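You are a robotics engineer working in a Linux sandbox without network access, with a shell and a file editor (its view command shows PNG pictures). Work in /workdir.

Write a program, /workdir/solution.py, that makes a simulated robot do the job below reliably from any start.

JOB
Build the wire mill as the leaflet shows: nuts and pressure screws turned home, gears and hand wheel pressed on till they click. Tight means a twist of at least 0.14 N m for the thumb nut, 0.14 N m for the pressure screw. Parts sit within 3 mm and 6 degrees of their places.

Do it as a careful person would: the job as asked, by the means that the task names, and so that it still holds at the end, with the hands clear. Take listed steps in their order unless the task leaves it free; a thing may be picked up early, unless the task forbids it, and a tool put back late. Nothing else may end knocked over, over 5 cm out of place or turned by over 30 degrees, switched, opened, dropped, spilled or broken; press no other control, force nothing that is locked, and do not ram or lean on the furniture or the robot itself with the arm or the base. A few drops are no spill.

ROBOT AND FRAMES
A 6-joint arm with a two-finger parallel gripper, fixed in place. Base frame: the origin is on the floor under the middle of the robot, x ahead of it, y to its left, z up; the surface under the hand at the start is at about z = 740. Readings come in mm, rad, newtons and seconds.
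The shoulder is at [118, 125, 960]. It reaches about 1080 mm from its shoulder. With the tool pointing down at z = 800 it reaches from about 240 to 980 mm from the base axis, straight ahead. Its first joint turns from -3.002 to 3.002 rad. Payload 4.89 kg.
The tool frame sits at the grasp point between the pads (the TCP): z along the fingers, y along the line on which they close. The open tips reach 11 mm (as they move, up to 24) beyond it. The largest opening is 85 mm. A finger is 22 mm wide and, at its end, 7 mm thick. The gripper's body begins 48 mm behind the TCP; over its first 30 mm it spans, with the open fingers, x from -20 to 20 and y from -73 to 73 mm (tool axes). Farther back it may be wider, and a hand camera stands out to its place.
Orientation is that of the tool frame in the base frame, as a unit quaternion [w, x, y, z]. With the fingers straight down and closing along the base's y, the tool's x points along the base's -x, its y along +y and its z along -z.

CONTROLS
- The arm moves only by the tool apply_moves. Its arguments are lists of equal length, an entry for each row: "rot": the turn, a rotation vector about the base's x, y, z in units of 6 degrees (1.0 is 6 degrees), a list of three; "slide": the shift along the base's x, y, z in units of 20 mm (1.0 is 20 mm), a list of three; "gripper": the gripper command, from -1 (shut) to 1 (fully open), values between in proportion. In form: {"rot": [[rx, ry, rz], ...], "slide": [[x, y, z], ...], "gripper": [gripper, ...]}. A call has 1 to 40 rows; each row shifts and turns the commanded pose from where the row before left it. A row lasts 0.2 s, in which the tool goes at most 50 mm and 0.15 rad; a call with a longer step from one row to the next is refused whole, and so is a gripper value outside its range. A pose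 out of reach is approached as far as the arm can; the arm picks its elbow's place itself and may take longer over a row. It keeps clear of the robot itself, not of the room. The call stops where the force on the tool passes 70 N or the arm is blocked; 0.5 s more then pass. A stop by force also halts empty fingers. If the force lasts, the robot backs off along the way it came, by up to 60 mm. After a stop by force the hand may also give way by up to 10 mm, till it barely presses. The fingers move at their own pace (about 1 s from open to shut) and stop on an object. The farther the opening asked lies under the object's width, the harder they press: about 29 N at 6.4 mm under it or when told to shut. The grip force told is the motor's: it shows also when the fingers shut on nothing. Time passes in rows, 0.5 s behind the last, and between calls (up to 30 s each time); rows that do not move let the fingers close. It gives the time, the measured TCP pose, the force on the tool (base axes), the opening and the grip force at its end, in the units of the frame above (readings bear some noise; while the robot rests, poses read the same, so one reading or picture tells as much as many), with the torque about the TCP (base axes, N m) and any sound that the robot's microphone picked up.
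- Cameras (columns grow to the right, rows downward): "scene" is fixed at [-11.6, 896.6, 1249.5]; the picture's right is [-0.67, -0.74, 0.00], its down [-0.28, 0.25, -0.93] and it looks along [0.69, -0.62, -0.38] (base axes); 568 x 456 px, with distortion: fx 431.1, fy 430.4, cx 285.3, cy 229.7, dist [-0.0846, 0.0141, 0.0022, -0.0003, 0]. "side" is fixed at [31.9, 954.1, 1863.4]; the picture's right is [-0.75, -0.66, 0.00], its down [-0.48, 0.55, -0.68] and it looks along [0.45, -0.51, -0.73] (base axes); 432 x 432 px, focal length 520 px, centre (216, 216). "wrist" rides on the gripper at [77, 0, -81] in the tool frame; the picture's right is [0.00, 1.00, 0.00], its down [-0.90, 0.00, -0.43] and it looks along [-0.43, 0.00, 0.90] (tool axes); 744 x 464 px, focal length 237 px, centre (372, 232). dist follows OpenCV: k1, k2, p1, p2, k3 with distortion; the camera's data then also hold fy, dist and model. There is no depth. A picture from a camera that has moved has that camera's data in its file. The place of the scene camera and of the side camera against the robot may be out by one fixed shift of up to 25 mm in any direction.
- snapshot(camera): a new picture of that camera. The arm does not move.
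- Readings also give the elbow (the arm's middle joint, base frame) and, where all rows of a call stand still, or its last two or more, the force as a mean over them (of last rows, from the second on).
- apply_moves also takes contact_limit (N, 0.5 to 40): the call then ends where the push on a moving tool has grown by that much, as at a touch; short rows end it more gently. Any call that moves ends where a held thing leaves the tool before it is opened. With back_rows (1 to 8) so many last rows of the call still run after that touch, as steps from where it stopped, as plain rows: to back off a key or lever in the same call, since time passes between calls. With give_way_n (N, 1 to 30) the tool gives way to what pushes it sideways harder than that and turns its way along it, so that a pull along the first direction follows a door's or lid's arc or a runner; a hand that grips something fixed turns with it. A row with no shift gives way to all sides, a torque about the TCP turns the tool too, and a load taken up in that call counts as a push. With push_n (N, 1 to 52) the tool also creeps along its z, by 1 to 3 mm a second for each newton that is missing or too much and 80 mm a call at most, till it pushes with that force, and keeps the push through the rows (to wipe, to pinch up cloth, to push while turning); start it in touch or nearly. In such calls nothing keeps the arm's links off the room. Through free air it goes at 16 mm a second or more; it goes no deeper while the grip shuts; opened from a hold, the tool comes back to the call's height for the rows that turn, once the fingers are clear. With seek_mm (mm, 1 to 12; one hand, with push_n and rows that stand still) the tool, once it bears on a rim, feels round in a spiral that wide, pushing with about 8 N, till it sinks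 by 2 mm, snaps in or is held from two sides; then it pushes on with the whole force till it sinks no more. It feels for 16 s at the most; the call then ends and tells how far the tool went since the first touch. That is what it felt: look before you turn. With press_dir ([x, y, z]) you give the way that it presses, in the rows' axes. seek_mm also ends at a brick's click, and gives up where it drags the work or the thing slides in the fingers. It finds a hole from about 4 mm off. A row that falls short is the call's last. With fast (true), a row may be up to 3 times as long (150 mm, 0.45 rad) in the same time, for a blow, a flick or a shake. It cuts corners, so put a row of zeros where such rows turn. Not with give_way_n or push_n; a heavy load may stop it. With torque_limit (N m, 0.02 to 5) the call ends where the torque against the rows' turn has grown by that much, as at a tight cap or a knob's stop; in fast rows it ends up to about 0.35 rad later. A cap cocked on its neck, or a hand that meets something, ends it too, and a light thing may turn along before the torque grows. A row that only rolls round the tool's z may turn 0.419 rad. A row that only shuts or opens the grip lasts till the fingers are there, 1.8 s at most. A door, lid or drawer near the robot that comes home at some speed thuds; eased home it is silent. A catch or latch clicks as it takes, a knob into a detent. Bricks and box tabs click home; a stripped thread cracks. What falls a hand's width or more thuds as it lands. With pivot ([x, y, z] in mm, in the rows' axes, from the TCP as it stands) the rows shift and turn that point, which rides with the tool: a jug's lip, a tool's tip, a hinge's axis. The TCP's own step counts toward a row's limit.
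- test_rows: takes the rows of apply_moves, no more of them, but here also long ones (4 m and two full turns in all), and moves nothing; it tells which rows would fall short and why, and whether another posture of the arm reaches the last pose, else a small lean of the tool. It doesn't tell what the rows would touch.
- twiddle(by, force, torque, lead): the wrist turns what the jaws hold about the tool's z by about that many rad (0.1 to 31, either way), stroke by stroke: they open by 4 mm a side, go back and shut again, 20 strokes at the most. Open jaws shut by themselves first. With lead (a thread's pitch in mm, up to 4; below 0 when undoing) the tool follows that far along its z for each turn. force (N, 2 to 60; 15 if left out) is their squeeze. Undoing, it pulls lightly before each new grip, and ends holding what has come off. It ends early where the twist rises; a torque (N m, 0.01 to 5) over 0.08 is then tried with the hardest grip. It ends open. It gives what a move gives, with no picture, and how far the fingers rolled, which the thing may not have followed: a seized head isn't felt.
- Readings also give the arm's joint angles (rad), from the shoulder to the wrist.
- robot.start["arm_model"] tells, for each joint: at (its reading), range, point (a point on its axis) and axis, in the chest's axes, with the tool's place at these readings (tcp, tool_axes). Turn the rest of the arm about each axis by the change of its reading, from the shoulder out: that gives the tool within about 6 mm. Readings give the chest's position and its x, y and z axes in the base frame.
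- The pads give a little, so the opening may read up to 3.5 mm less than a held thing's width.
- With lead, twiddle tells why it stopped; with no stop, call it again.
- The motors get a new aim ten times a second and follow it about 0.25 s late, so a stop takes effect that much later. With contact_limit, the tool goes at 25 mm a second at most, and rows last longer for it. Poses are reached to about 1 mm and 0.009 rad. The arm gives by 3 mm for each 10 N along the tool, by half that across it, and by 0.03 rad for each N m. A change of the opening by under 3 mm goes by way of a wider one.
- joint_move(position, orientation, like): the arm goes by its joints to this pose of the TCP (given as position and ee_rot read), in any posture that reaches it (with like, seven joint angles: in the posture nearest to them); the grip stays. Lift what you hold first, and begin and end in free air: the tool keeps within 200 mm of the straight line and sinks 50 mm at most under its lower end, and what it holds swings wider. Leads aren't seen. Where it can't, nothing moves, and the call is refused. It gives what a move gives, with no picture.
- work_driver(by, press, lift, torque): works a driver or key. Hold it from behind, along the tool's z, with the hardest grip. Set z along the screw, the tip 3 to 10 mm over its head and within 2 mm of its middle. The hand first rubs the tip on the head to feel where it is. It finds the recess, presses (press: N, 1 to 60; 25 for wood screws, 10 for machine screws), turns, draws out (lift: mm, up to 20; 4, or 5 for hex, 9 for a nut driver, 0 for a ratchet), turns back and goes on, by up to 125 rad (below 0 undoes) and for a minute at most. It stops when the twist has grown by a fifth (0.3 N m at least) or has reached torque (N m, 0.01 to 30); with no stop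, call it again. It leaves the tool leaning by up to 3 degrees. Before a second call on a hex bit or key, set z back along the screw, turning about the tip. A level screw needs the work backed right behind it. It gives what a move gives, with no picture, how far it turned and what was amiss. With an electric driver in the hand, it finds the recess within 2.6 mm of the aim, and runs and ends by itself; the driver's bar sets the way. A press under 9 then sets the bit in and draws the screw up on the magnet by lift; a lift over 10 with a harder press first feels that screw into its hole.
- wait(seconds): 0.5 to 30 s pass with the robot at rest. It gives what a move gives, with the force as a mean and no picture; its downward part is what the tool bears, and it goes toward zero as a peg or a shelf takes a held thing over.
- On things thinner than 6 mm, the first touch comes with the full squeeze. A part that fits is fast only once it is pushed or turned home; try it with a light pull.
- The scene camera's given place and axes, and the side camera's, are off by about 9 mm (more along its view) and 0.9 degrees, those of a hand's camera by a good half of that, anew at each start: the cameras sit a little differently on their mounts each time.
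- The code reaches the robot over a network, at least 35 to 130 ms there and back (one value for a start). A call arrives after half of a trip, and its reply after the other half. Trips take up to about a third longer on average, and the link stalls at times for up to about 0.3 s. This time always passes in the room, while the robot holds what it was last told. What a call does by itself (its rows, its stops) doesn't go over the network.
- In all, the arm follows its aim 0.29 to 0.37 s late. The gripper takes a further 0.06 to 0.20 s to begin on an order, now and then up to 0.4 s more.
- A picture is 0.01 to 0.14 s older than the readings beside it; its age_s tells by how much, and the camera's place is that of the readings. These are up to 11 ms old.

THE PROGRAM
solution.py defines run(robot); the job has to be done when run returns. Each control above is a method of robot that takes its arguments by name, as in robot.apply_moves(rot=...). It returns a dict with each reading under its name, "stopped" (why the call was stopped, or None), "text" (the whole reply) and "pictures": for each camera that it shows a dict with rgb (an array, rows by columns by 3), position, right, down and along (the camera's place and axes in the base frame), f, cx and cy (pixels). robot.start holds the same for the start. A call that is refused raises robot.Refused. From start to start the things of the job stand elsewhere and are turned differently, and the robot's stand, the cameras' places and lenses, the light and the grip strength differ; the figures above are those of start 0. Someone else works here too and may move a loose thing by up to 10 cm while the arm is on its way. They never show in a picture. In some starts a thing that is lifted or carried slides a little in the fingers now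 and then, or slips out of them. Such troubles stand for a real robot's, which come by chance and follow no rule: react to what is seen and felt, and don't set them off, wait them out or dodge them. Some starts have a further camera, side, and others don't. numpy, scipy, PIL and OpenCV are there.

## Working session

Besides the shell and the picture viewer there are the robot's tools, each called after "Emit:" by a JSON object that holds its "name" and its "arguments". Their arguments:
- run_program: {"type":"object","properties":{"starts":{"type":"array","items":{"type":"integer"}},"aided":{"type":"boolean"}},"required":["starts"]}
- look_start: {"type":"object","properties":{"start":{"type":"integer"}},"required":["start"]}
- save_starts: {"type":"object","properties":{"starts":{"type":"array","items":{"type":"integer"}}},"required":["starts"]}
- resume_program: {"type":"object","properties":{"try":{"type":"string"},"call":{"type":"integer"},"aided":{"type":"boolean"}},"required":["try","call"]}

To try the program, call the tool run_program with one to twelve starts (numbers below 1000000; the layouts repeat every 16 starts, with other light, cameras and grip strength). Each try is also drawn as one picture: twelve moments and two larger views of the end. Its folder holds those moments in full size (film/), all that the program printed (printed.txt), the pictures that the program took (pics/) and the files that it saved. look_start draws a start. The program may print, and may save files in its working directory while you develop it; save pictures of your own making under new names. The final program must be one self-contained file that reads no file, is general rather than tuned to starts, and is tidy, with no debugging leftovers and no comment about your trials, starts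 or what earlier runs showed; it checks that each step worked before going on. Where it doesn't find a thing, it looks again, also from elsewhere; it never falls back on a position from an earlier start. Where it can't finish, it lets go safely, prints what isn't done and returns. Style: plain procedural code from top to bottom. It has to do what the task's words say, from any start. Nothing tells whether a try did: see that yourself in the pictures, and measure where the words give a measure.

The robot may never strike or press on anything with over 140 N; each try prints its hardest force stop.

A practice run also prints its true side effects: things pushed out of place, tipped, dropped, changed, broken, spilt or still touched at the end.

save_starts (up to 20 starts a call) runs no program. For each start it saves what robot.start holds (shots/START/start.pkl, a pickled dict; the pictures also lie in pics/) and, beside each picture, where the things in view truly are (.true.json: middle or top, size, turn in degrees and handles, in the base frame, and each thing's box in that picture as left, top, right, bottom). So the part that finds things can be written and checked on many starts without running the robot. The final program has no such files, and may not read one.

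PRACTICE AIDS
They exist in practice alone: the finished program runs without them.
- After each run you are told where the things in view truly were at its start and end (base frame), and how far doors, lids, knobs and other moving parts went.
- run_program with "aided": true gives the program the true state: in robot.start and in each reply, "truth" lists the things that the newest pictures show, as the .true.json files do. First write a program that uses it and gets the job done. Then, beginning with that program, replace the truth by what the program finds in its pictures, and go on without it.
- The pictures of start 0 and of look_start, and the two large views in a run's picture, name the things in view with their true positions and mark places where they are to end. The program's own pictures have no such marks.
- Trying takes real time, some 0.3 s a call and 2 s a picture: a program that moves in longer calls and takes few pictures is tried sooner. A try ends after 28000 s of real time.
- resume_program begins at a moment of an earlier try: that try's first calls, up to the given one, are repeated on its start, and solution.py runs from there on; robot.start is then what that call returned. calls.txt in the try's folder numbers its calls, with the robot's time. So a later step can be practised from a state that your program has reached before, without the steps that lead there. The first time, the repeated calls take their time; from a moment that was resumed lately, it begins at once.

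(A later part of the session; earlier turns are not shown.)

```bash
cd /workdir && cat src/d_find* src/e_parts* src/f_survey*
```

```text
# ---------------------------------------------------------------- finding the mill

HALF_TURNS = [np.eye(3), turn(Z, 180), turn(X, 180), turn(Y, 180)]
FRAME = finish(frame_shape(), round=False, twins=HALF_TURNS[:2])
MAT = finish(board_shape())
SEAT = np.repeat([4, 0.015], 3)  # how far a camera may sit off its given place, in mm and rad


def align(views):
    """Set the mill's place and the wrist camera's seat roughly, so that all views of the mill's frame agree."""
    marks, mill = [], S.mill
    for view in views:
        T = search(FRAME, [view], [np.eye(4)], grid(30, 2.5), 1)[0]
        T = fit(FRAME, T, [view], (8, 6, 4, 3, 2), (15, 15, 15, 3, 3, 3))
        marks.append(project(view, apply(T, FRAME.skin[::200]))[0])

    def errors(x):
        S.mill, S.mount = mill @ pose(x[:3], turn(Z, x[3])), nudge(np.eye(4), x[4:] * SEAT)
        return np.r_[np.ravel([project(v, FRAME.skin[::200])[0] - uv for v, uv in zip(views, marks)]), x[4:]]

    errors(least_squares(errors, np.zeros(10), loss="soft_l1").x)


def calibrate(views, spans):
    """Refine the mill's place and the camera's seat on the edges of the frame, the mat and the finger pads."""
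    seen = [(v, seen_edges(s, np.eye(4), v, None), False) for v in views for s in (FRAME, MAT)]
    seen += [(v, pad_edges(), True) for v in views]
    for span in spans:
        measured, J = [], []
        for view, rows, in_hand in [entry for entry in seen if len(entry[1])]:
            m, C = measure(view, rows, inv(S.mill) @ view.tool if in_hand else np.eye(4), span), camera(view)
            of_mill = np.c_[m.pull, np.cross(m.points, m.pull)[:, 2] / 50] * (not in_hand) * 20
            of_seat = -np.c_[m.pull @ C[:3, :3], np.cross(m.points - C[:3, 3], m.pull) @ C[:3, :3]] * SEAT
            measured.append(m)
            J.append(np.c_[of_mill, of_seat])
        gone = np.r_[np.zeros(4), np.r_[S.mount[:3, 3], rotvec(S.mount[:3, :3])] / SEAT]
        step = best_step(np.vstack(J), measured, span, gone)
        S.mill = S.mill @ pose(step[:3] * 20, turn(Z, np.degrees(step[3] * 0.4)))
        S.mount = S.mount @ nudge(np.eye(4), step[4:] * SEAT)


# ---------------------------------------------------------------- the parts and how they may lie

def distinct(s, rotations, degrees):
    """Those of the rotations that make the shape look different from each other."""
    kept = np.zeros((0, 3, 3))
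    for R in rotations:
        same = R @ np.array(s.twins)
        close = kept[:, :, 2] @ same[:, :, 2].T if s.round else (np.einsum("aij,bij->ab", kept, same) - 1) / 2
        if not (close > np.cos(np.radians(degrees))).any():
            kept = np.concatenate([kept, R[None]])
    return kept


def downhill(s, up):
    """Of the directions near up in a shape, the one that brings its mass lowest when it points up."""
    near = np.array([up, *[swing(Z, up) @ turn(Z, a) @ turn(X, 5) @ Z for a in range(0, 360, 30)]])
    return near[(((s.mass - s.hull) @ near.T).max(0) + 0.02 * (np.arange(13) > 0)).argmin()]


def rests(s):
    """The directions in a shape that point up when it lies still on a level surface."""
    ups = unit(-np.unique(ConvexHull(s.hull).equations[:, :3].round(4), axis=0))
    return np.array([up for up in ups if (downhill(s, up) == up).all()])


def pinch(width, us, vs, azimuths=(0,), spin=1, cost=0):
    """Ways to close the fingers across a part's z: the pads touch at the places (u, v), with v along z."""
    return Bag(width=width, patch=np.array(list(product(us, vs)), float), spin=spin, cost=cost,
               frames=[turn(Z, a - 90) for a in azimuths])


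def across(radius, z0, z1):
    return pinch(2 * radius, [0], np.linspace(z0, z1, 9), range(0, 180, 30), 8)


def end_on(width, us, vs):
    """The way to close the fingers along a part's z: the pads touch at the places (x, y)."""
    return Bag(**vars(pinch(width, us, vs)) | {"frames": [turn(X, -90)]})


def block_pinches(height):
    zs = np.linspace(1 - height / 2, height / 2 - 1, 7)
    return [pinch(22.6, (-15, -12, -9, 9, 12, 15), zs), pinch(33.6, (-10, 10), zs, [90]),
            end_on(height, range(-10, 11, 4), (-12, -9, 9, 12)), pinch(39.6, (-5, 0, 5), zs, (48, 68, 112, 132), 8, 4)]


def kind(s, colour, twins, pinches, round=False, flip=None):
    """A sort of part. Turned over about the height flip, it looks almost the same."""
    finish(s, colour=colour, round=round, twins=[HALF_TURNS[i] for i in twins], pinches=pinches,
           enough=0.2 if s.outer else 0.3, flips=[] if flip is None else [pose(2 * flip * Z, turn(X, 180))],
           mass=np.average([c.mean(0) for c in s.solids], axis=0, weights=[ConvexHull(c).volume for c in s.solids]))
    s.rests = rests(s)
    s.flat = distinct(s, [turn(Z, yaw) @ swing(up, Z) for up in s.rests for yaw in range(0, 360, 10)], 7)
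    return s


def gear_kind():
    return kind(gear_shape(), "grey", [0, 2], [across(16, -7, 7), end_on(14, (-12, -7, 7, 12), (-7, 0, 7))], True)


KINDS = {"bearing": kind(block_shape(16.8, [1]), "gold", [0, 1], block_pinches(16.8), flip=0),
         "red block": kind(block_shape(32.5, [1, -1]), "red", [0, 1, 2, 3], block_pinches(32.5)),
         "black block": kind(block_shape(22.8, [-1]), "grey", [0, 1], block_pinches(22.8), flip=0),
         "top plate": kind(plate_shape(), "blue", [0, 1],
                           [across(8, 0, 21), pinch(57.8, range(-20, 21, 4), (-9, -5, -1))]),
         "pinion": kind(pinion_shape(), "gold", [0, 1],
                        [across(8.8, -8, 19), across(15, -18, -8.5), pinch(56, (-3, 0, 3), (10, 13, 16))]),
         "thumb nut": kind(nut_shape(), "gold", [0],
                           [across(11, -3, 6.8), end_on(13.6, (-5, 5), (-4, 0, 4))], True, flip=1.9),
         "pressure screw": kind(screw_shape(), "grey", [0], [across(25, -5, 5)], True),
         "grooved roll": kind(roll_shape([(5.4, 72.9), (3.8, 90)]), "grey", [0], [across(16, -20, 20)], True),
         "plain roll": kind(roll_shape([(5.4, 69)]), "grey", [0], [across(16, -20, 20)], True),
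         "white gear": gear_kind(),
         "black gear": gear_kind(),
         "hand wheel": kind(wheel_shape(), "grey", [0], [across(36, -4, 4)])}


def ground(points):
    """The height of the board or the table under points."""
    return np.where(within(points, BOARD), 0.0, TABLE)


def lowest(s, R):
    return (s.hull @ R[2]).min()


def levelled(s, T):
    """The same pose of a round shape, spun so that its x is level."""
    if not s.round or abs(T[2, 2]) > 0.999:
        return T
    x = unit(np.cross(Z, T[:3, 2]))
    return pose(T[:3, 3], np.c_[x, np.cross(T[:3, 2], x), T[:3, 2]])


def standing(s, R, xy, level):
    return pose((xy[0], xy[1], level - lowest(s, R)), R)


def lying_flat(s, T, within):
    """The pose nearest to T in which the shape rests level on the board or the table, if one is that near."""
    ups = s.rests @ T[:3, :3].T
    up = ups[ups[:, 2].argmax()]
    if s.round:
        side = unit(np.cross(Z, T[:3, 2]) + 1e-6)
        leans = np.degrees(np.arccos(np.clip(s.rests[:, 2], -1, 1))) - angle(T[:3, 2], Z)
        up = turn(side, -leans[abs(leans).argmin()]) @ Z
    R = swing(up, Z) @ T[:3, :3]
    for level in (0, TABLE):
        flat = standing(s, R, T[:2, 3], level)
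        if mismatch(s, flat, T) < within:
            return flat
    return None


def tipped(s, T):
    """The pose in which a shape comes to rest when it is let go at T on the mat."""
    up, pivot = T[2, :3], s.hull[(s.hull @ T[2, :3]).argmin()]
    for _ in range(20):
        up = downhill(s, up)
    flat = lying_flat(s, T @ pose(R=swing(up, T[2, :3])), np.inf)
    return levelled(s, shifted(flat, (apply(T, pivot) - apply(flat, pivot)) * (1, 1, 0)))


def tilted_guesses(s, xy):
    """Poses that lean on a rim of the board, if one is near."""
    poses = []
    for (axis, out), (side, sign) in product(enumerate((X, Y)), enumerate((-1, 1))):
        if abs(xy[axis] - BOARD[side, axis] - 8 * sign) < s.radius + 4:
            poses += [standing(s, turn(np.cross(Z, sign * out), lean) @ R, xy, TABLE)
                      for lean in (18, 31, 44) for R in s.flat if s.round or abs(R[2, 2]) > 0.9]
    return poses


def judge(s, T, views, but):
    """How well the views and the ground bear out a pose: a score that grows with the evidence, and a share."""
    due, found = agreement(s, T, views, but)
    points = apply(T, s.skin)
    sunk = min((ground(points) - points[:, 2]).max(), max(TABLE - points[:, 2].min(), buried(points)))
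    doubt = (0.3 + 0.7 * ramp(filled(s, T, views), 0.1, 0.75)) / (1 + (max(0.0, sunk - 1) / 3) ** 2)
    doubt *= ramp(clash(s, T, but), 0.5, 0.15) * ramp(behind_leaflet(points, 0).mean(), 0.6, 0.3)
    return found * doubt - 1.15 * s.enough * due, found * doubt / (due + 40)


def behind_leaflet(points, margin):
    p = apply(inv(S.leaflet.pose), points)
    return (p[..., 0] > -margin) & (abs(p[..., 1]) < 214 + 9 * margin)


def clash(s, T, but):
    """The share of a shape's inside that other parts take up."""
    inside = np.zeros(len(s.probes), bool)
    for thing in S.things:
        if thing is not but and not thing.fixed and thing.pose is not None and apart(thing.pose, T)[0] < 80:
            planes, points = thing.shape.bulk, apply(inv(thing.pose) @ T, s.probes)
            inside |= ((planes[..., :3] @ points.T + planes[..., 3:]).max(1) < 0).any(0)
    return inside.mean()


def filled(s, T, views):
    """The share of a shape's inside that stands out from the mat or the table in the views."""
    stuff = total = 3.0
    for view in [view for view in views if hasattr(view, "stuff")]:
        index, inside = pixels_of(view, apply(T, s.probes))
        index = index[inside & view.bare.take(index)]
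        stuff, total = stuff + view.stuff.reshape(-1, 4)[index].sum() / 255, total + len(index)
    return stuff / total


def buried(points):
    """How deep points reach into the board."""
    return np.minimum(points - (BOARD[0] - 50 * Z), BOARD[1] - points).min(1).max()


def settle(s, T, views, but=None, spans=(5, 4, 3, 2, 1.5)):
    """Fit a pose to the views, lying flat where that is as good. Returns its score, its share and the pose."""
    T = fit(s, T, views, spans, but=but)
    free, flat = (*judge(s, T, views, but), T), lying_flat(s, T, 3.0)
    if flat is None:
        return free
    flat = fit(s, flat, views, (2, 1.5), (3, 3, 1e-3, 1e-3, 1e-3, 10), but=but)
    score, share = judge(s, flat, views, but)
    return (max(score, free[0]), share, flat) if share > free[1] - 0.04 else free


def best_views(views, p, n, but=None):
    """The n views that show a place largest and from different sides."""
    marks, options, chosen = p + grid(10, 10), [], []
    for view in views:
        eye, (uv, depth) = camera(view)[:3, 3], project(view, marks)
        clear = (uv > 12).all(1) & (uv < view.size - 12).all(1) & (depth > 40)
        if clear.mean() > 0.6:
            clear &= ~hidden(screens(view, p, 12, but), marks, eye)
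            options.append([clear.mean() ** 3 / np.linalg.norm(eye - p), unit(eye - p), view, clear.mean()])
    options = [option for option in options if option[3] > 0.5]
    while options and len(chosen) < n:
        options.sort(key=lambda option: option[0])
        _, direction, view, _ = options.pop()
        chosen.append(view)
        for option in options:
            option[0] *= min(1, 0.5 + angle(option[1], direction) / 50)
    return chosen


def identify(s, p, views, anyhow=False, but=None):
    """The best pose for a shape near a point, as settle gives it. anyhow tries all turns and heights."""
    reach, step = 10 + s.radius / 8, s.radius / 11
    if anyhow:
        turns = distinct(s, [swing(up, Z) if yaw == 0 else turn(Z, yaw) @ swing(up, Z)
                             for up in SPIRAL for yaw in range(0, 360, 18)], 14)
        groups = [([pose(p, R) for R in turns], grid(reach - 2, 1.4 * step, np.arange(-3, 4) * 1.4 * step))]
    else:
        levels = np.unique(ground(p + grid(reach + 6, 4)))
        groups = [([standing(s, R, p, 0) for R in s.flat], grid(reach, step, levels)),
                  (tilted_guesses(s, p), grid(reach, step))]
    ranked, best = [search(s, views[:3], poses, shifts, 10) for poses, shifts in groups if poses], None
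    for rank in range(10):
        for result in [settle(s, guesses[rank], views, but) for guesses in ranked if rank < len(guesses)]:
            best = result if best is None or result[0] > best[0] else best
        if rank > 1 and not 0.7 * s.enough < best[1] < 1.8 * s.enough:
            break
    flipped = [settle(s, standing(s, T[:3, :3], T[:2, 3], best[2][2, 3] + lowest(s, best[2][:3, :3])), views, but)
               for T in [best[2] @ F for F in s.flips]]
    return max([best, *flipped], key=lambda result: result[0])


# ---------------------------------------------------------------- what stands out from the mat and the table

COLOURS = ["gold", "red", "blue", "grey"]
HOLDERS = [(55, -290, 18, 70, 28), (-50, -330, 4, 4, 12), (-150, -285, 21, 14, 8.4), (-150, -345, 21, 14, 8.4),
           (-63, -221, 33, 11, 12), *[(x, y, 22, 5, 12) for x in (-145, -75) for y in (251, 299)]]


def ramp(value, zero, one):
    return np.clip((value - zero) / (one - zero), 0, 1)


def within(points, bounds, margin=0.0):
    return ((points[..., :2] > bounds[0, :2] - margin) & (points[..., :2] < bounds[1, :2] + margin)).all(-1)


def cover(view, solids):
    """The pixels that convex solids cover, in the view at half size."""
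    mask = np.zeros(view.size[::-1] // 2, np.uint8)
    for solid in solids:
        uv, depth = project(view, solid)
        if depth.max() > 20:
            cv2.fillConvexPoly(mask, cv2.convexHull(np.clip(uv / 2, -9000, 9000).astype(np.int32)), 1)
    return cv2.dilate(mask, np.ones((3, 3), np.uint8)) > 0


def solids_of(thing):
    return [apply(thing.pose, solid) for solid in thing.shape.solids + thing.shape.outer]


def study(view):
    """Work out where a view shows bare mat or table, and how much of each colour stands out from them."""
    C, small = camera(view), cv2.resize(view.rgb, None, fx=0.5, fy=0.5, interpolation=cv2.INTER_AREA)
    v, u = np.indices(small.shape[:2]) * 2 + 0.5 - view.centre[::-1, None, None]
    rays = np.dstack([u, v, np.full(u.shape, view.f)]) @ C[:3, :3].T
    top, low = [C[:3, 3] + rays * ((z - C[2, 3]) / np.minimum(rays[..., 2:], -1e-3)) for z in (0, TABLE)]
    view.clear = ~cover(view, [apply(inv(S.mill) @ view.tool, c) for c in view.fingers])
    free = view.clear & ~cover(view, [c for thing in S.things if thing.fixed for c in solids_of(thing)])
    mat = free & within(top, BOARD, -5)
    table = free & within(low, BENCH) & ~within(top, BOARD, 2) & ~within(low, BOARD, 3)
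    r, g, b = np.log(small.astype(np.float32) + 6).transpose(2, 0, 1)
    tint, odd = np.dstack([g, g - b, r - g]), np.zeros(g.shape, np.float32)
    if mat.sum() > 2000:
        S.grey = np.median(tint[mat], axis=0)
    for region in [region for region in (mat, table) if region.sum() > 200]:
        usual = np.median(tint[region], axis=0)
        plain = (region & (abs(tint - usual) < (0.45, 0.16, 0.1)).all(2))[..., None]
        sums = cv2.resize(np.float32(np.dstack([tint - usual, g * 0 + 1]) * plain), None, fx=0.25, fy=0.25,
                          interpolation=cv2.INTER_AREA)
        sums = cv2.resize(cv2.GaussianBlur(sums, (0, 0), 3), g.shape[::-1])
        d = tint - usual - sums[..., :3] / (sums[..., 3:] + 0.02)
        d /= np.dstack([np.where(d[..., 0] < 0, 0.5, 0.25), g * 0 + 0.2, g * 0 + 0.13])
        odd += region * ramp(np.linalg.norm(d, axis=2), 0.5, 1.2)
    light, yellow, reddish = (tint - S.grey).transpose(2, 0, 1)
    red = ramp(reddish - 0.2 * yellow, 0.35, 0.55)
    blue = ramp(-reddish - 0.3 * yellow, 0.15, 0.35)
    gold = ramp(yellow + 0.15 * light, 0.2, 0.45) * (1 - red)
    view.bare, view.pale = mat | table, np.uint8(255 * ramp(yellow, 0.25, 0.12) * ramp(light, -0.1, 0.2))
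    view.stuff = np.uint8(255 * odd[..., None] * np.dstack([gold, red, blue, np.maximum(0, 1 - gold - red - blue)]))


def pixels_of(view, points):
    """Flat indices of points in the view at half size, and which of them lie in it."""
    uv, depth = project(view, points)
    inside = (depth > 30) & (uv > 0).all(-1) & (uv < view.size - 1).all(-1)
    return ((uv / 2 + 0.25).astype(np.int32) * inside[..., None]) @ (1, view.size[0] // 2), inside


def find_leaflet(views):
    """The place of the leaflet, from where pale paper borders on the table."""
    top = turn(Y, -60) @ X
    edge = [(0 * X + y * Y, top) for y in range(-200, 201, 20)]
    edge += [(along * top + 212 * side * Y, -side * Y) for along in range(10, 120, 15) for side in (1, -1)]
    probes = np.array([[p + 3 * inward, p - 5 * inward] for p, inward in edge])
    best = pose((175, 0, TABLE))
    for step, reach in ((4, 60), (1, 4)):
        poses = [pose(best[:3, 3] + (x, 2 * y, 0), turn(Z, a) @ best[:3, :3]) for x, y, _ in grid(reach, step)
                 for a in np.arange(-reach, reach + 1, 1.5 * step) / 3 if abs(y) < 36]
        points, score = np.array([apply(T, probes) for T in poses], np.float32), 0
        for view in views:
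            index, inside = pixels_of(view, points)
            pale = view.pale.take(index).astype(np.int16)
            score = score + ((pale[..., 0] - pale[..., 1]) * (inside & view.clear.take(index)).all(-1)).sum(1)
        best = poses[score.argmax()]
    return best


def votes(views, points):
    """For each point, how much of each colour that no known thing accounts for shows there in the views."""
    total, weights = np.zeros((len(points), 4), np.float32), np.full(len(points), 0.5, np.float32)
    for view in views:
        known = cover(view, [c for t in S.things if t.pose is not None and not t.fixed for c in solids_of(t)])
        index, inside = pixels_of(view, points)
        near = np.minimum(1, (260 / np.linalg.norm(points - camera(view)[:3, 3], axis=1)) ** 2)
        weight = near * inside * (view.bare & ~known).take(index)
        total += weight[:, None] * view.stuff.reshape(-1, 4)[index] / 255
        weights += weight
    return total / weights[:, None]


def add_thing(name, s, T, fixed=False):
    S.things.append(Bag(name=name, shape=s, pose=T, fixed=fixed, built=s is FRAME))
    return S.things[-1]


def missing():
    return [thing for thing in S.things if thing.pose is None]


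def loose():
    return [thing for thing in S.things if thing.pose is not None and not thing.fixed and not thing.built]


def brightness(T, views):
    """How light the views are at the middle of a pose, against the mat."""
    spots = [(view.rgb, *project(view, T[:3, 3])[0].astype(int)) for view in views]
    return np.log(np.mean([rgb[v - 4:v + 5, u - 4:u + 5].mean() for rgb, u, v in spots]) + 6) - S.grey[0]


def find_parts(views, centre=np.zeros(3), reach=700, anyhow=False):
    """Give a pose to those of the missing parts that the views show within reach of a centre."""
    xs, ys = np.arange(-240, 260, 4.0), np.arange(-560, 520, 4.0)
    floor = np.stack(np.broadcast_arrays(xs[:, None], ys, 0), axis=-1)
    floor[..., 2] = ground(floor)
    points = floor + np.multiply.outer((8, 20, 40), Z)[:, None, None]
    region = (np.linalg.norm(floor - centre * (1, 1, 0), axis=2) < reach) & ~behind_leaflet(floor, 6)
    tally, stale, allowed = np.zeros((*points.shape[:3], 4), np.float32), region, region
    for _ in range(len(missing()) + 8):
        tally[:, stale] = votes(views, points[:, stale].reshape(-1, 3)).reshape(3, -1, 4)
        wanted = [any(thing.shape.colour == colour for thing in missing()) for colour in COLOURS]
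        smooth = np.array([cv2.GaussianBlur(level, (0, 0), 1.3) for level in tally]) * wanted * allowed[..., None]
        level, i, j, colour = np.unravel_index(smooth.argmax(), smooth.shape)
        if smooth.max() < 0.25:
            return
        results = []
        for thing in {t.name: t for t in missing() if t.shape.colour == COLOURS[colour]}.values():
            p, s = points[level, i, j], thing.shape
            for _ in range(4):
                weight = tally[..., colour] ** 4 * (np.linalg.norm(points - p, axis=-1) < s.radius + 2)
                p = np.tensordot(weight, points, 3) / weight.sum()
            chosen = best_views(views, p, 4)
            if chosen:
                score, share, T = identify(s, p, chosen, anyhow)
                shade = {"white gear": 1, "black gear": -1}.get(thing.name, 0) * brightness(T, chosen)
                results.append((score + shade, share, T, thing))
        _, share, T, thing = max(results, key=lambda result: result[0], default=(0, 0, None, None))
        gone = np.linalg.norm(floor - floor[i, j], axis=2)
        note('find', thing and thing.name, share, smooth.max(), T)
        if thing and share > thing.shape.enough:
            thing.pose = levelled(thing.shape, T)
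            for other in loose():
                if other.shape.radius < thing.shape.radius and clash(other.shape, other.pose, other) > 0.3:
                    other.pose, allowed = None, region
        else:
            allowed = allowed & (gone > 22)
        stale = region & (gone < 130)
```

```bash
cd /workdir && cat src/g_plan* src/h_steps*
```

```text
# ---------------------------------------------------------------- keeping clear of things

MAP = np.array([(-450, -800), (550, 800)])
FLOOR = np.float32(ground(np.stack(np.mgrid[slice(*MAP[:, 0]), slice(*MAP[:, 1])], axis=-1)))


def footprint(thing):
    """The cells that a thing covers on the map of the bench, and how high it stands in each."""
    if getattr(thing, "mapped", None) is not thing.pose:
        hull = apply(thing.pose, thing.shape.hull)[:, :2]
        low, high = np.clip([hull.min(0) - 1, hull.max(0) + 2], *MAP).astype(int)
        xy = np.stack(np.mgrid[low[0]:high[0], low[1]:high[1]], axis=-1, dtype=np.float32)
        tops = np.full(xy.shape[:2], TABLE, np.float32)
        for planes in np.float32(carried(thing.shape.bulk, thing.pose)):
            up = np.where(abs(planes[:, 2]) < 1e-4, 1e-4, planes[:, 2])
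            z = (0.2 - xy @ planes[:, :2].T - planes[:, 3]) / up
            top = z[..., up > 0].min(-1)
            tops = np.where(top > z[..., up < 0].max(-1), np.maximum(tops, top), tops)
        thing.mapped, thing.cells = thing.pose, (tuple(map(slice, low - MAP[0], high - MAP[0])), tops)
    return thing.cells


def relief(margin, but=()):
    """A height map of the bench with a cell for each mm, where all things are wider by a margin."""
    heights = FLOOR.copy()
    for thing in S.things:
        if thing.pose is not None and all(thing is not other for other in but):
            cells, tops = footprint(thing)
            heights[cells] = np.maximum(heights[cells], tops)
    form = cv2.MORPH_ELLIPSE if margin < 6 else cv2.MORPH_RECT
    return cv2.dilate(heights, cv2.getStructuringElement(form, (2 * margin + 1,) * 2))


def height_over(heights, points):
    cells = np.clip(points[..., :2] + np.float32(0.5 - MAP[0]), 0, np.float32(heights.shape) - 1).astype(np.int32)
    return points[..., 2] - heights[cells[..., 0], cells[..., 1]]


def headroom(heights, poses, points):
    """How far points that ride with each of the poses stay above a height map."""
    poses = np.float32(poses)
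    return height_over(heights, np.float32(points) @ poses[:, :3, :3].mT + poses[:, None, :3, 3]).min(1)


@cache
def hand_points(gap, closed):
    """Points on the hand's surface, close together on the fingertips."""
    points = []
    for low, high in hand_boxes(gap, closed):
        step, more = (3.3, 0) if high[2] > 0 else (8, 1.5) if high[2] > -47 else (12, 3)
        axes = [np.linspace(a - more, b + more, int((b - a) / step) + 2) for a, b in zip(low, high)]
        cloud = np.array(list(product(*axes)))
        points.append(cloud[((cloud == cloud[0]) | (cloud == cloud[-1])).any(1)])
    return np.float32(np.vstack(points))


def arm_room(heights, poses):
    """How far the wrist and the forearm stay above a height map at each of the tool poses."""
    centres = np.array([a + u * (b - a) for a, b in joints(np.array(poses)).links for u in np.linspace(0, 1, 6)])
    centres = np.float32(apply(inv(S.mill), centres + S.arm.base))
    return height_over(heights, centres[:, :, None] - np.float32(43 * SPIRAL[:66:3])).min((0, 2))


def caught(poses, points, gap, closed, margin=0.0):
    """For each tool pose and each point, whether the point is within a margin of the hand."""
    poses = np.float32(poses)
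    x, y, z = ((np.float32(points) - poses[:, None, :3, 3]) @ poses[:, :3, :3]).transpose(2, 0, 1).copy()
    y, hit = abs(y), False
    for a, b in np.float32(hand_boxes(gap, closed)[6:] + np.multiply.outer((-margin, margin), (1, 1, 1))):
        hit = hit | (x > a[0]) & (x < b[0]) & (y > a[1]) & (y < b[1]) & (z > a[2]) & (z < b[2])
    return hit


# ---------------------------------------------------------------- choosing a grasp

HOVER = 58  # how far back from a grasp the hand stops to look


def grasps(s):
    """All the ways to hold a shape: tool poses in its frame, how poor each hold is, and its pinch."""
    poses, costs, pinches = [], [], []
    offsets = np.array(list(product(range(-8, 9, 2), [0], np.arange(-6, 19, 1.5))))
    for (k, way), lean in product(enumerate(s.pinches), np.arange(0, 360, 7.5)):
        R = turn(Y, lean) @ DOWN
        patch = np.insert(way.patch, 1, 0, axis=1) @ R
        tips = patch.mean(0) + offsets
        depth, aside = tips[:, 2:] - patch[:, 2], abs(tips[:, :1] - patch[:, 0])
        held = (depth > 0.5) & (depth < 36) & (aside < 10.5)
        count, bite = held.sum(1) + 1e-9, (depth * held).max(1) + 1e-9
        middle = held @ patch / count[:, None]
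        spread = np.sqrt(abs(held @ np.sum(patch ** 2, 1) / count - np.sum(middle ** 2, 1)))
        off = np.linalg.norm((middle - s.mass @ way.frames[0] @ R)[:, ::2], axis=1)
        cost = off / 20 + abs(offsets[:, 0]) / 12 + 2 / (1 + spread) + 8 / bite + 0.5 * (1 - count / len(patch))
        good = (count > 2.5) & (bite > 4)
        G = np.tile(pose(R=R), (good.sum(), 1, 1))
        G[:, :3, 3] = (tips[good] - tip_reach(way.width) * Z) @ R.T
        for frame, flip in product(way.frames, HALF_TURNS[:2]):
            poses.append(np.float32(pose(R=frame) @ G @ pose(R=flip)))
            costs.append(cost[good] + way.cost)
            pinches += [k] * len(G)
    return np.vstack(poses), np.concatenate(costs), np.array(pinches)


@cache
def hand_corners(gap, closed):
    return np.vstack([corners(*b) for b in hand_boxes(gap, closed)])


def likely_grasps(thing, but, worst=np.inf):
    """The grasps of a part that are in reach where it lies and pass a rough check for room."""
    s, found = thing.shape, []
    G, cost, pinches = grasps(s)
    T = np.float32(thing.pose) @ G
    index = np.flatnonzero((tilt(T) < 61) & (abs(T[:, 2, 1]) < 0.7))
    index = index[reachable(T[index]) & reachable(T[index] @ pose(-HOVER * Z))]
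    cost[index] += ((tilt(T[index]) / 45) ** 2 + 2 * abs(T[index, 2, 1])
                    + abs(joints(T[index]).roll - joints(S.tool).roll) / 12)
    maps = [relief(margin, (thing, *but)) for margin in (4, 1)]
    for k, way in enumerate(way for way in s.pinches if way.cost < worst):
        left, width = index[pinches[index] == k], way.width + 1 + 4.5 * len(s.outer)
        for heights, wider, extra in zip(maps, (15, 7), (0, 0.5)):
            opening = min(85, way.width + wider + 3 * len(s.outer))
            some = left[headroom(heights, T[left], hand_corners(opening, way.width)) > 1.4]
            some = some[~caught(G[some], s.hull[::1 + len(s.hull) // 40], width + 5, width).any(1)]
            some = some[arm_room(heights, T[some]) > 4] if len(some) else some
            found += [Bag(G=G[i].astype(float), cost=cost[i] + extra, pinch=way, opening=opening, heights=heights)
                      for i in some]
    return found


def is_free(heights, T, grasp):
    """Whether the hand can come to T along its fingers and close there."""
    line = [T @ pose(-back * Z) for back in (0, 10, 22, 38, HOVER)]
    return (headroom(heights, line[:1], hand_points(grasp.opening, grasp.pinch.width))[0] > 1.4
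            and headroom(heights, line[1:], hand_points(grasp.opening, grasp.opening)).min() > 1.4
            and arm_room(heights, line[::4]).min() > 4)


def can_take(thing, grasp):
    """Whether a grasp is free of other things and meets the part nowhere but at the pads."""
    if not hasattr(grasp, "free"):
        s, line = thing.shape, [grasp.G @ pose(-back * Z) for back in (-1.5, 15)]
        width = grasp.pinch.width + 1 + 4.5 * len(s.outer)
        grasp.free = (is_free(grasp.heights, thing.pose @ grasp.G, grasp)
                      and not caught(line, s.skin, width + 5, width).any())
    return grasp.free


def seats_of(thing, step):
    """The poses in which a part may end, each with what it costs to choose it."""
    s = thing.shape
    spins = range(0, 360, 30) if s.round or step.name == "hand wheel" else [0]
    seats = [(step.pose @ pose(R=F @ turn(Z, a)), 3.0 * (a > 0 and not s.round)) for F in s.twins for a in spins]
    return [(seat, cost + apart(seat, thing.pose)[1] / 200) for seat, cost in seats]


def plan_step(thing, step, but=()):
    """A grasp that takes a part straight to its place, with the seat and how far short of it to let go; or None."""
    built, start = [t for t in S.things if t.built], -step.way * (step.entry + step.lead)
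    around, seats = relief(4, (thing, *but, *built)), seats_of(thing, step)
    if headroom(around, [shifted(step.pose, u * start) for u in (0, 0.5, 1)], thing.shape.skin).min() < 3:
        return None
    found, options = likely_grasps(thing, but, 1), []
    G, costs = np.reshape([grasp.G for grasp in found], (-1, 4, 4)), np.array([grasp.cost for grasp in found])
    for k, (seat, extra) in enumerate(seats):
        T = seat @ G
        index = np.flatnonzero((tilt(T) < step.lean + 1) & (abs(T[:, 2, 1]) < 0.05) & (T[:, :3, 2] @ step.way > -0.01)
                               & (abs(T[:, :3, 1] @ step.across) < 0.05))
        index = index[reachable(T[index]) & reachable(shifted(T[index], start + 30 * Z))]
        effort = costs + extra + (tilt(T) / 45) ** 2 + 3 * np.maximum(0, T[:, :3, 0] @ step.way)
        options += [(effort[i] + drop / 10, i, k, drop, found[i].pinch.width)
                    for i in index for drop in np.arange(0, step.drop + 0.1, 2.5)]
    _, index, seat, drop, width = np.reshape(sorted(options), (-1, 5)).T
    T = np.array([seat for seat, _ in seats])[seat.astype(int)] @ G[index.astype(int)]
    T[:, :3, 3] -= np.outer(drop, step.way)
    mill = np.vstack([apply(t.pose, t.shape.skin) + step.way * back for t in built for back in (0, 7, 14)])
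    left = np.arange(len(T))
    while len(left):
        k, left = left[0], left[1:]
        grasp, gaps = found[int(index[k])], (min(85, round(width[k] + 7)), width[k])
        hit = mill[caught(T[k:k + 1], mill, *gaps, 1.2)[0]]
        line = [shifted(T[k], u * (start + drop[k] * step.way)) for u in (0, 0.5, 1)]
        if len(hit):
            left = left[(width[left] != width[k]) | ~caught(T[left], hit[::1 + len(hit) // 4], *gaps, 1.2).any(1)]
        elif min(headroom(around, line, hand_points(*gaps)).min() + 5, arm_room(around, line).min()) < 8:
            left = left[(T[left, :3, :3] * T[k, :3, :3]).sum((1, 2)) < 2.999]
        elif not can_take(thing, grasp):
            left = left[index[left] != index[k]]
        else:
            return Bag(**vars(grasp), seat=seats[int(seat[k])][0], drop=drop[k])
    return None


def free_spots(thing, but):
    """Places on the mat, away from the mill's gear side, with room for a leaning hand; the nearest first."""
    heights, spots, chosen = relief(1, (thing, *but)), grid(380, 10)[:, :2], []
    room = cv2.distanceTransform(np.uint8(heights == 0), cv2.DIST_L2, 3)[tuple((spots - MAP[0]).astype(int).T)]
    room[(abs(spots[:, 0]) < 85) & (spots[:, 1] < 0) & (spots[:, 1] > -200)] = 0
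    spots, room = spots[room > room.max() / 3], room[room > room.max() / 3] - thing.shape.radius
    outward = spots - apply(inv(S.mill), S.arm.base)[:2]
    T = np.array([pose((*xy, 28), hand(np.degrees(np.arctan2(y, x)), 42)) for xy, (x, y) in zip(spots, outward)])
    handy = reachable(T) & (arm_room(heights, T) > 15) & (headroom(heights, T, hand_points(50, 50)) > 0)
    T[:, :3, :3] = hand(0)
    way = np.linalg.norm(spots - thing.pose[:2, 3], axis=1) + np.hypot(*spots.T)
    for i in np.argsort(way / 40 - np.minimum(room, 35) - 25 * handy - 30 * (joints(T).spare > 25)):
        if room[i] > 8 and len(chosen) < 10 and all(np.linalg.norm(spots[i] - spot) > 35 for spot in chosen):
            chosen.append(spots[i])
    return chosen


def plan_aside(thing, step, but=()):
    """A grasp that sets a part down on free mat, as near to its final attitude as can be; or None.
    A squat part may be let go on an edge, from where it tips the rest of the way."""
    s, found, spots = thing.shape, likely_grasps(thing, but), free_spots(thing, but)
    if not found or not spots:
        return None
    G, costs = np.array([grasp.G for grasp in found]), np.array([grasp.cost for grasp in found])
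    low = np.array([apply(grasp.G, hand_corners(grasp.opening, grasp.pinch.width)) for grasp in found], np.float32)
    heights, wanted, options = relief(4, (thing, *but)), [seat[2, :3] for seat, _ in seats_of(thing, step)], []
    for rest, edge in product(s.rests[abs(s.rests).max(1) > 0.93], (0, 22, -22) if s.radius < 36 else [0]):
        top = min(wanted, key=lambda other: angle(rest, other))
        up = Rotation.from_rotvec(np.radians(edge) * G[:, :3, 1]).apply(rest)
        lean = np.degrees(np.arccos(np.clip(-np.sum(G[:, :3, 2] * up, 1), -1, 1)))
        drop = np.maximum(0, 1.5 + (up @ s.hull.T).min(1) - np.einsum("nij,nj->ni", low, up).min(1))
        effort = costs + (lean / 45) ** 2 + angle(rest, top) / 8 + drop / 4 + abs(edge) / 50
        index = np.flatnonzero((lean < 56) & (abs(G[:, :3, 1] @ rest) < 0.2) & (drop < 4.5))
        options += [(effort[i], i, up[i], np.cross(rest, np.cross(top, rest)), drop[i]) for i in index]
    for _, i, up, top, drop in sorted(options, key=lambda option: option[0])[:3000]:
        if can_take(thing, found[i]):
            seats = np.array([standing(s, turn(Z, yaw) @ swing(up, Z), xy, drop)
                              for xy in spots for yaw in range(0, 360, 30)])
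            T, start = seats @ G[i], thing.pose @ G[i]
            outward = unit(seats[:, :3, 3] - apply(inv(S.mill), S.arm.base)) * (1, 1, 0)
            effort = (np.arange(len(T)) // 12 / 4 + abs(joints(T).roll - joints(start).roll) / 2
                      + np.linalg.norm(T[:, :3, 2] - start[:3, 2], axis=1)
                      + 6 * np.sum(seats[:, :3, :3] @ top * outward, axis=1))
            index = np.flatnonzero(reachable(T) & reachable(T @ pose(-HOVER * Z)))
            for k in index[effort[index].argsort()]:
                if is_free(heights, T[k], found[i]):
                    return Bag(**vars(found[i]), seat=shifted(seats[k], -drop * Z), drop=drop)
    return None


# ---------------------------------------------------------------- the leaflet's steps

def make_step(name, place, entry, lead, lean, way=-Z, across=0 * X, drop=0, R=np.eye(3), fasten=None):
    """A part goes along way to its place. It meets the mill at entry mm from there and starts lead mm before that.
    The hand may lean so far, must not close along across, and may let go by drop mm early."""
    return Bag(name=name, pose=pose(place, R), entry=entry, lead=lead, lean=lean, way=way, across=across, drop=drop,
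               fasten=fasten)


LEVEL, SQUARE = turn(X, 90), turn(Z, 90)
CRADLED = {"grooved roll": (-145, 275, 19.6), "plain roll": (-75, 275, 19.6), "black gear": (-150, -285, 15.6),
           "white gear": (-150, -345, 15.6), "hand wheel": (-63.4, -221, 36)}
STEPS = [*[make_step("bearing", (0, y, 42), 76.8, 30, 8, across=X, drop=3, R=SQUARE) for y in (42, -42)],
         make_step("grooved roll", (0, 0, 51), 16, 90, 8, R=LEVEL),
         *[make_step("red block", (0, y, 67), 59.7, 30, 15, across=X, drop=5, R=SQUARE) for y in (42, -42)],
         make_step("plain roll", (0, 0, 84), 16, 56, 8, R=LEVEL),
         *[make_step("black block", (0, y, 95), 26.8, 30, 15, across=X, drop=8, R=SQUARE) for y in (42, -42)],
         make_step("top plate", (0, 0, 121), 25, 12, 30),
         *[make_step("thumb nut", (21 * side, 42 * side, 133.8), 9, 12, 15, fasten="turn") for side in (1, -1)],
         make_step("white gear", (0, -61.5, 84), 14.5, 12, 46, way=Y, drop=5, R=LEVEL, fasten="press"),
         make_step("black gear", (0, -61.5, 51), 18.4, 28, 46, way=Y, drop=10, R=LEVEL, fasten="press"),
         make_step("hand wheel", (0, -79.2, 51), 17, 12, 46, way=Y, drop=5, R=LEVEL, fasten="press"),
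         *[make_step("pressure screw", (0, y, 152), 9.2, 12, 38, across=Y, fasten="turn") for y in (42, -42)],
         make_step("pinion", (0, 0, 160.5), 17.5, 12, 30)]
```

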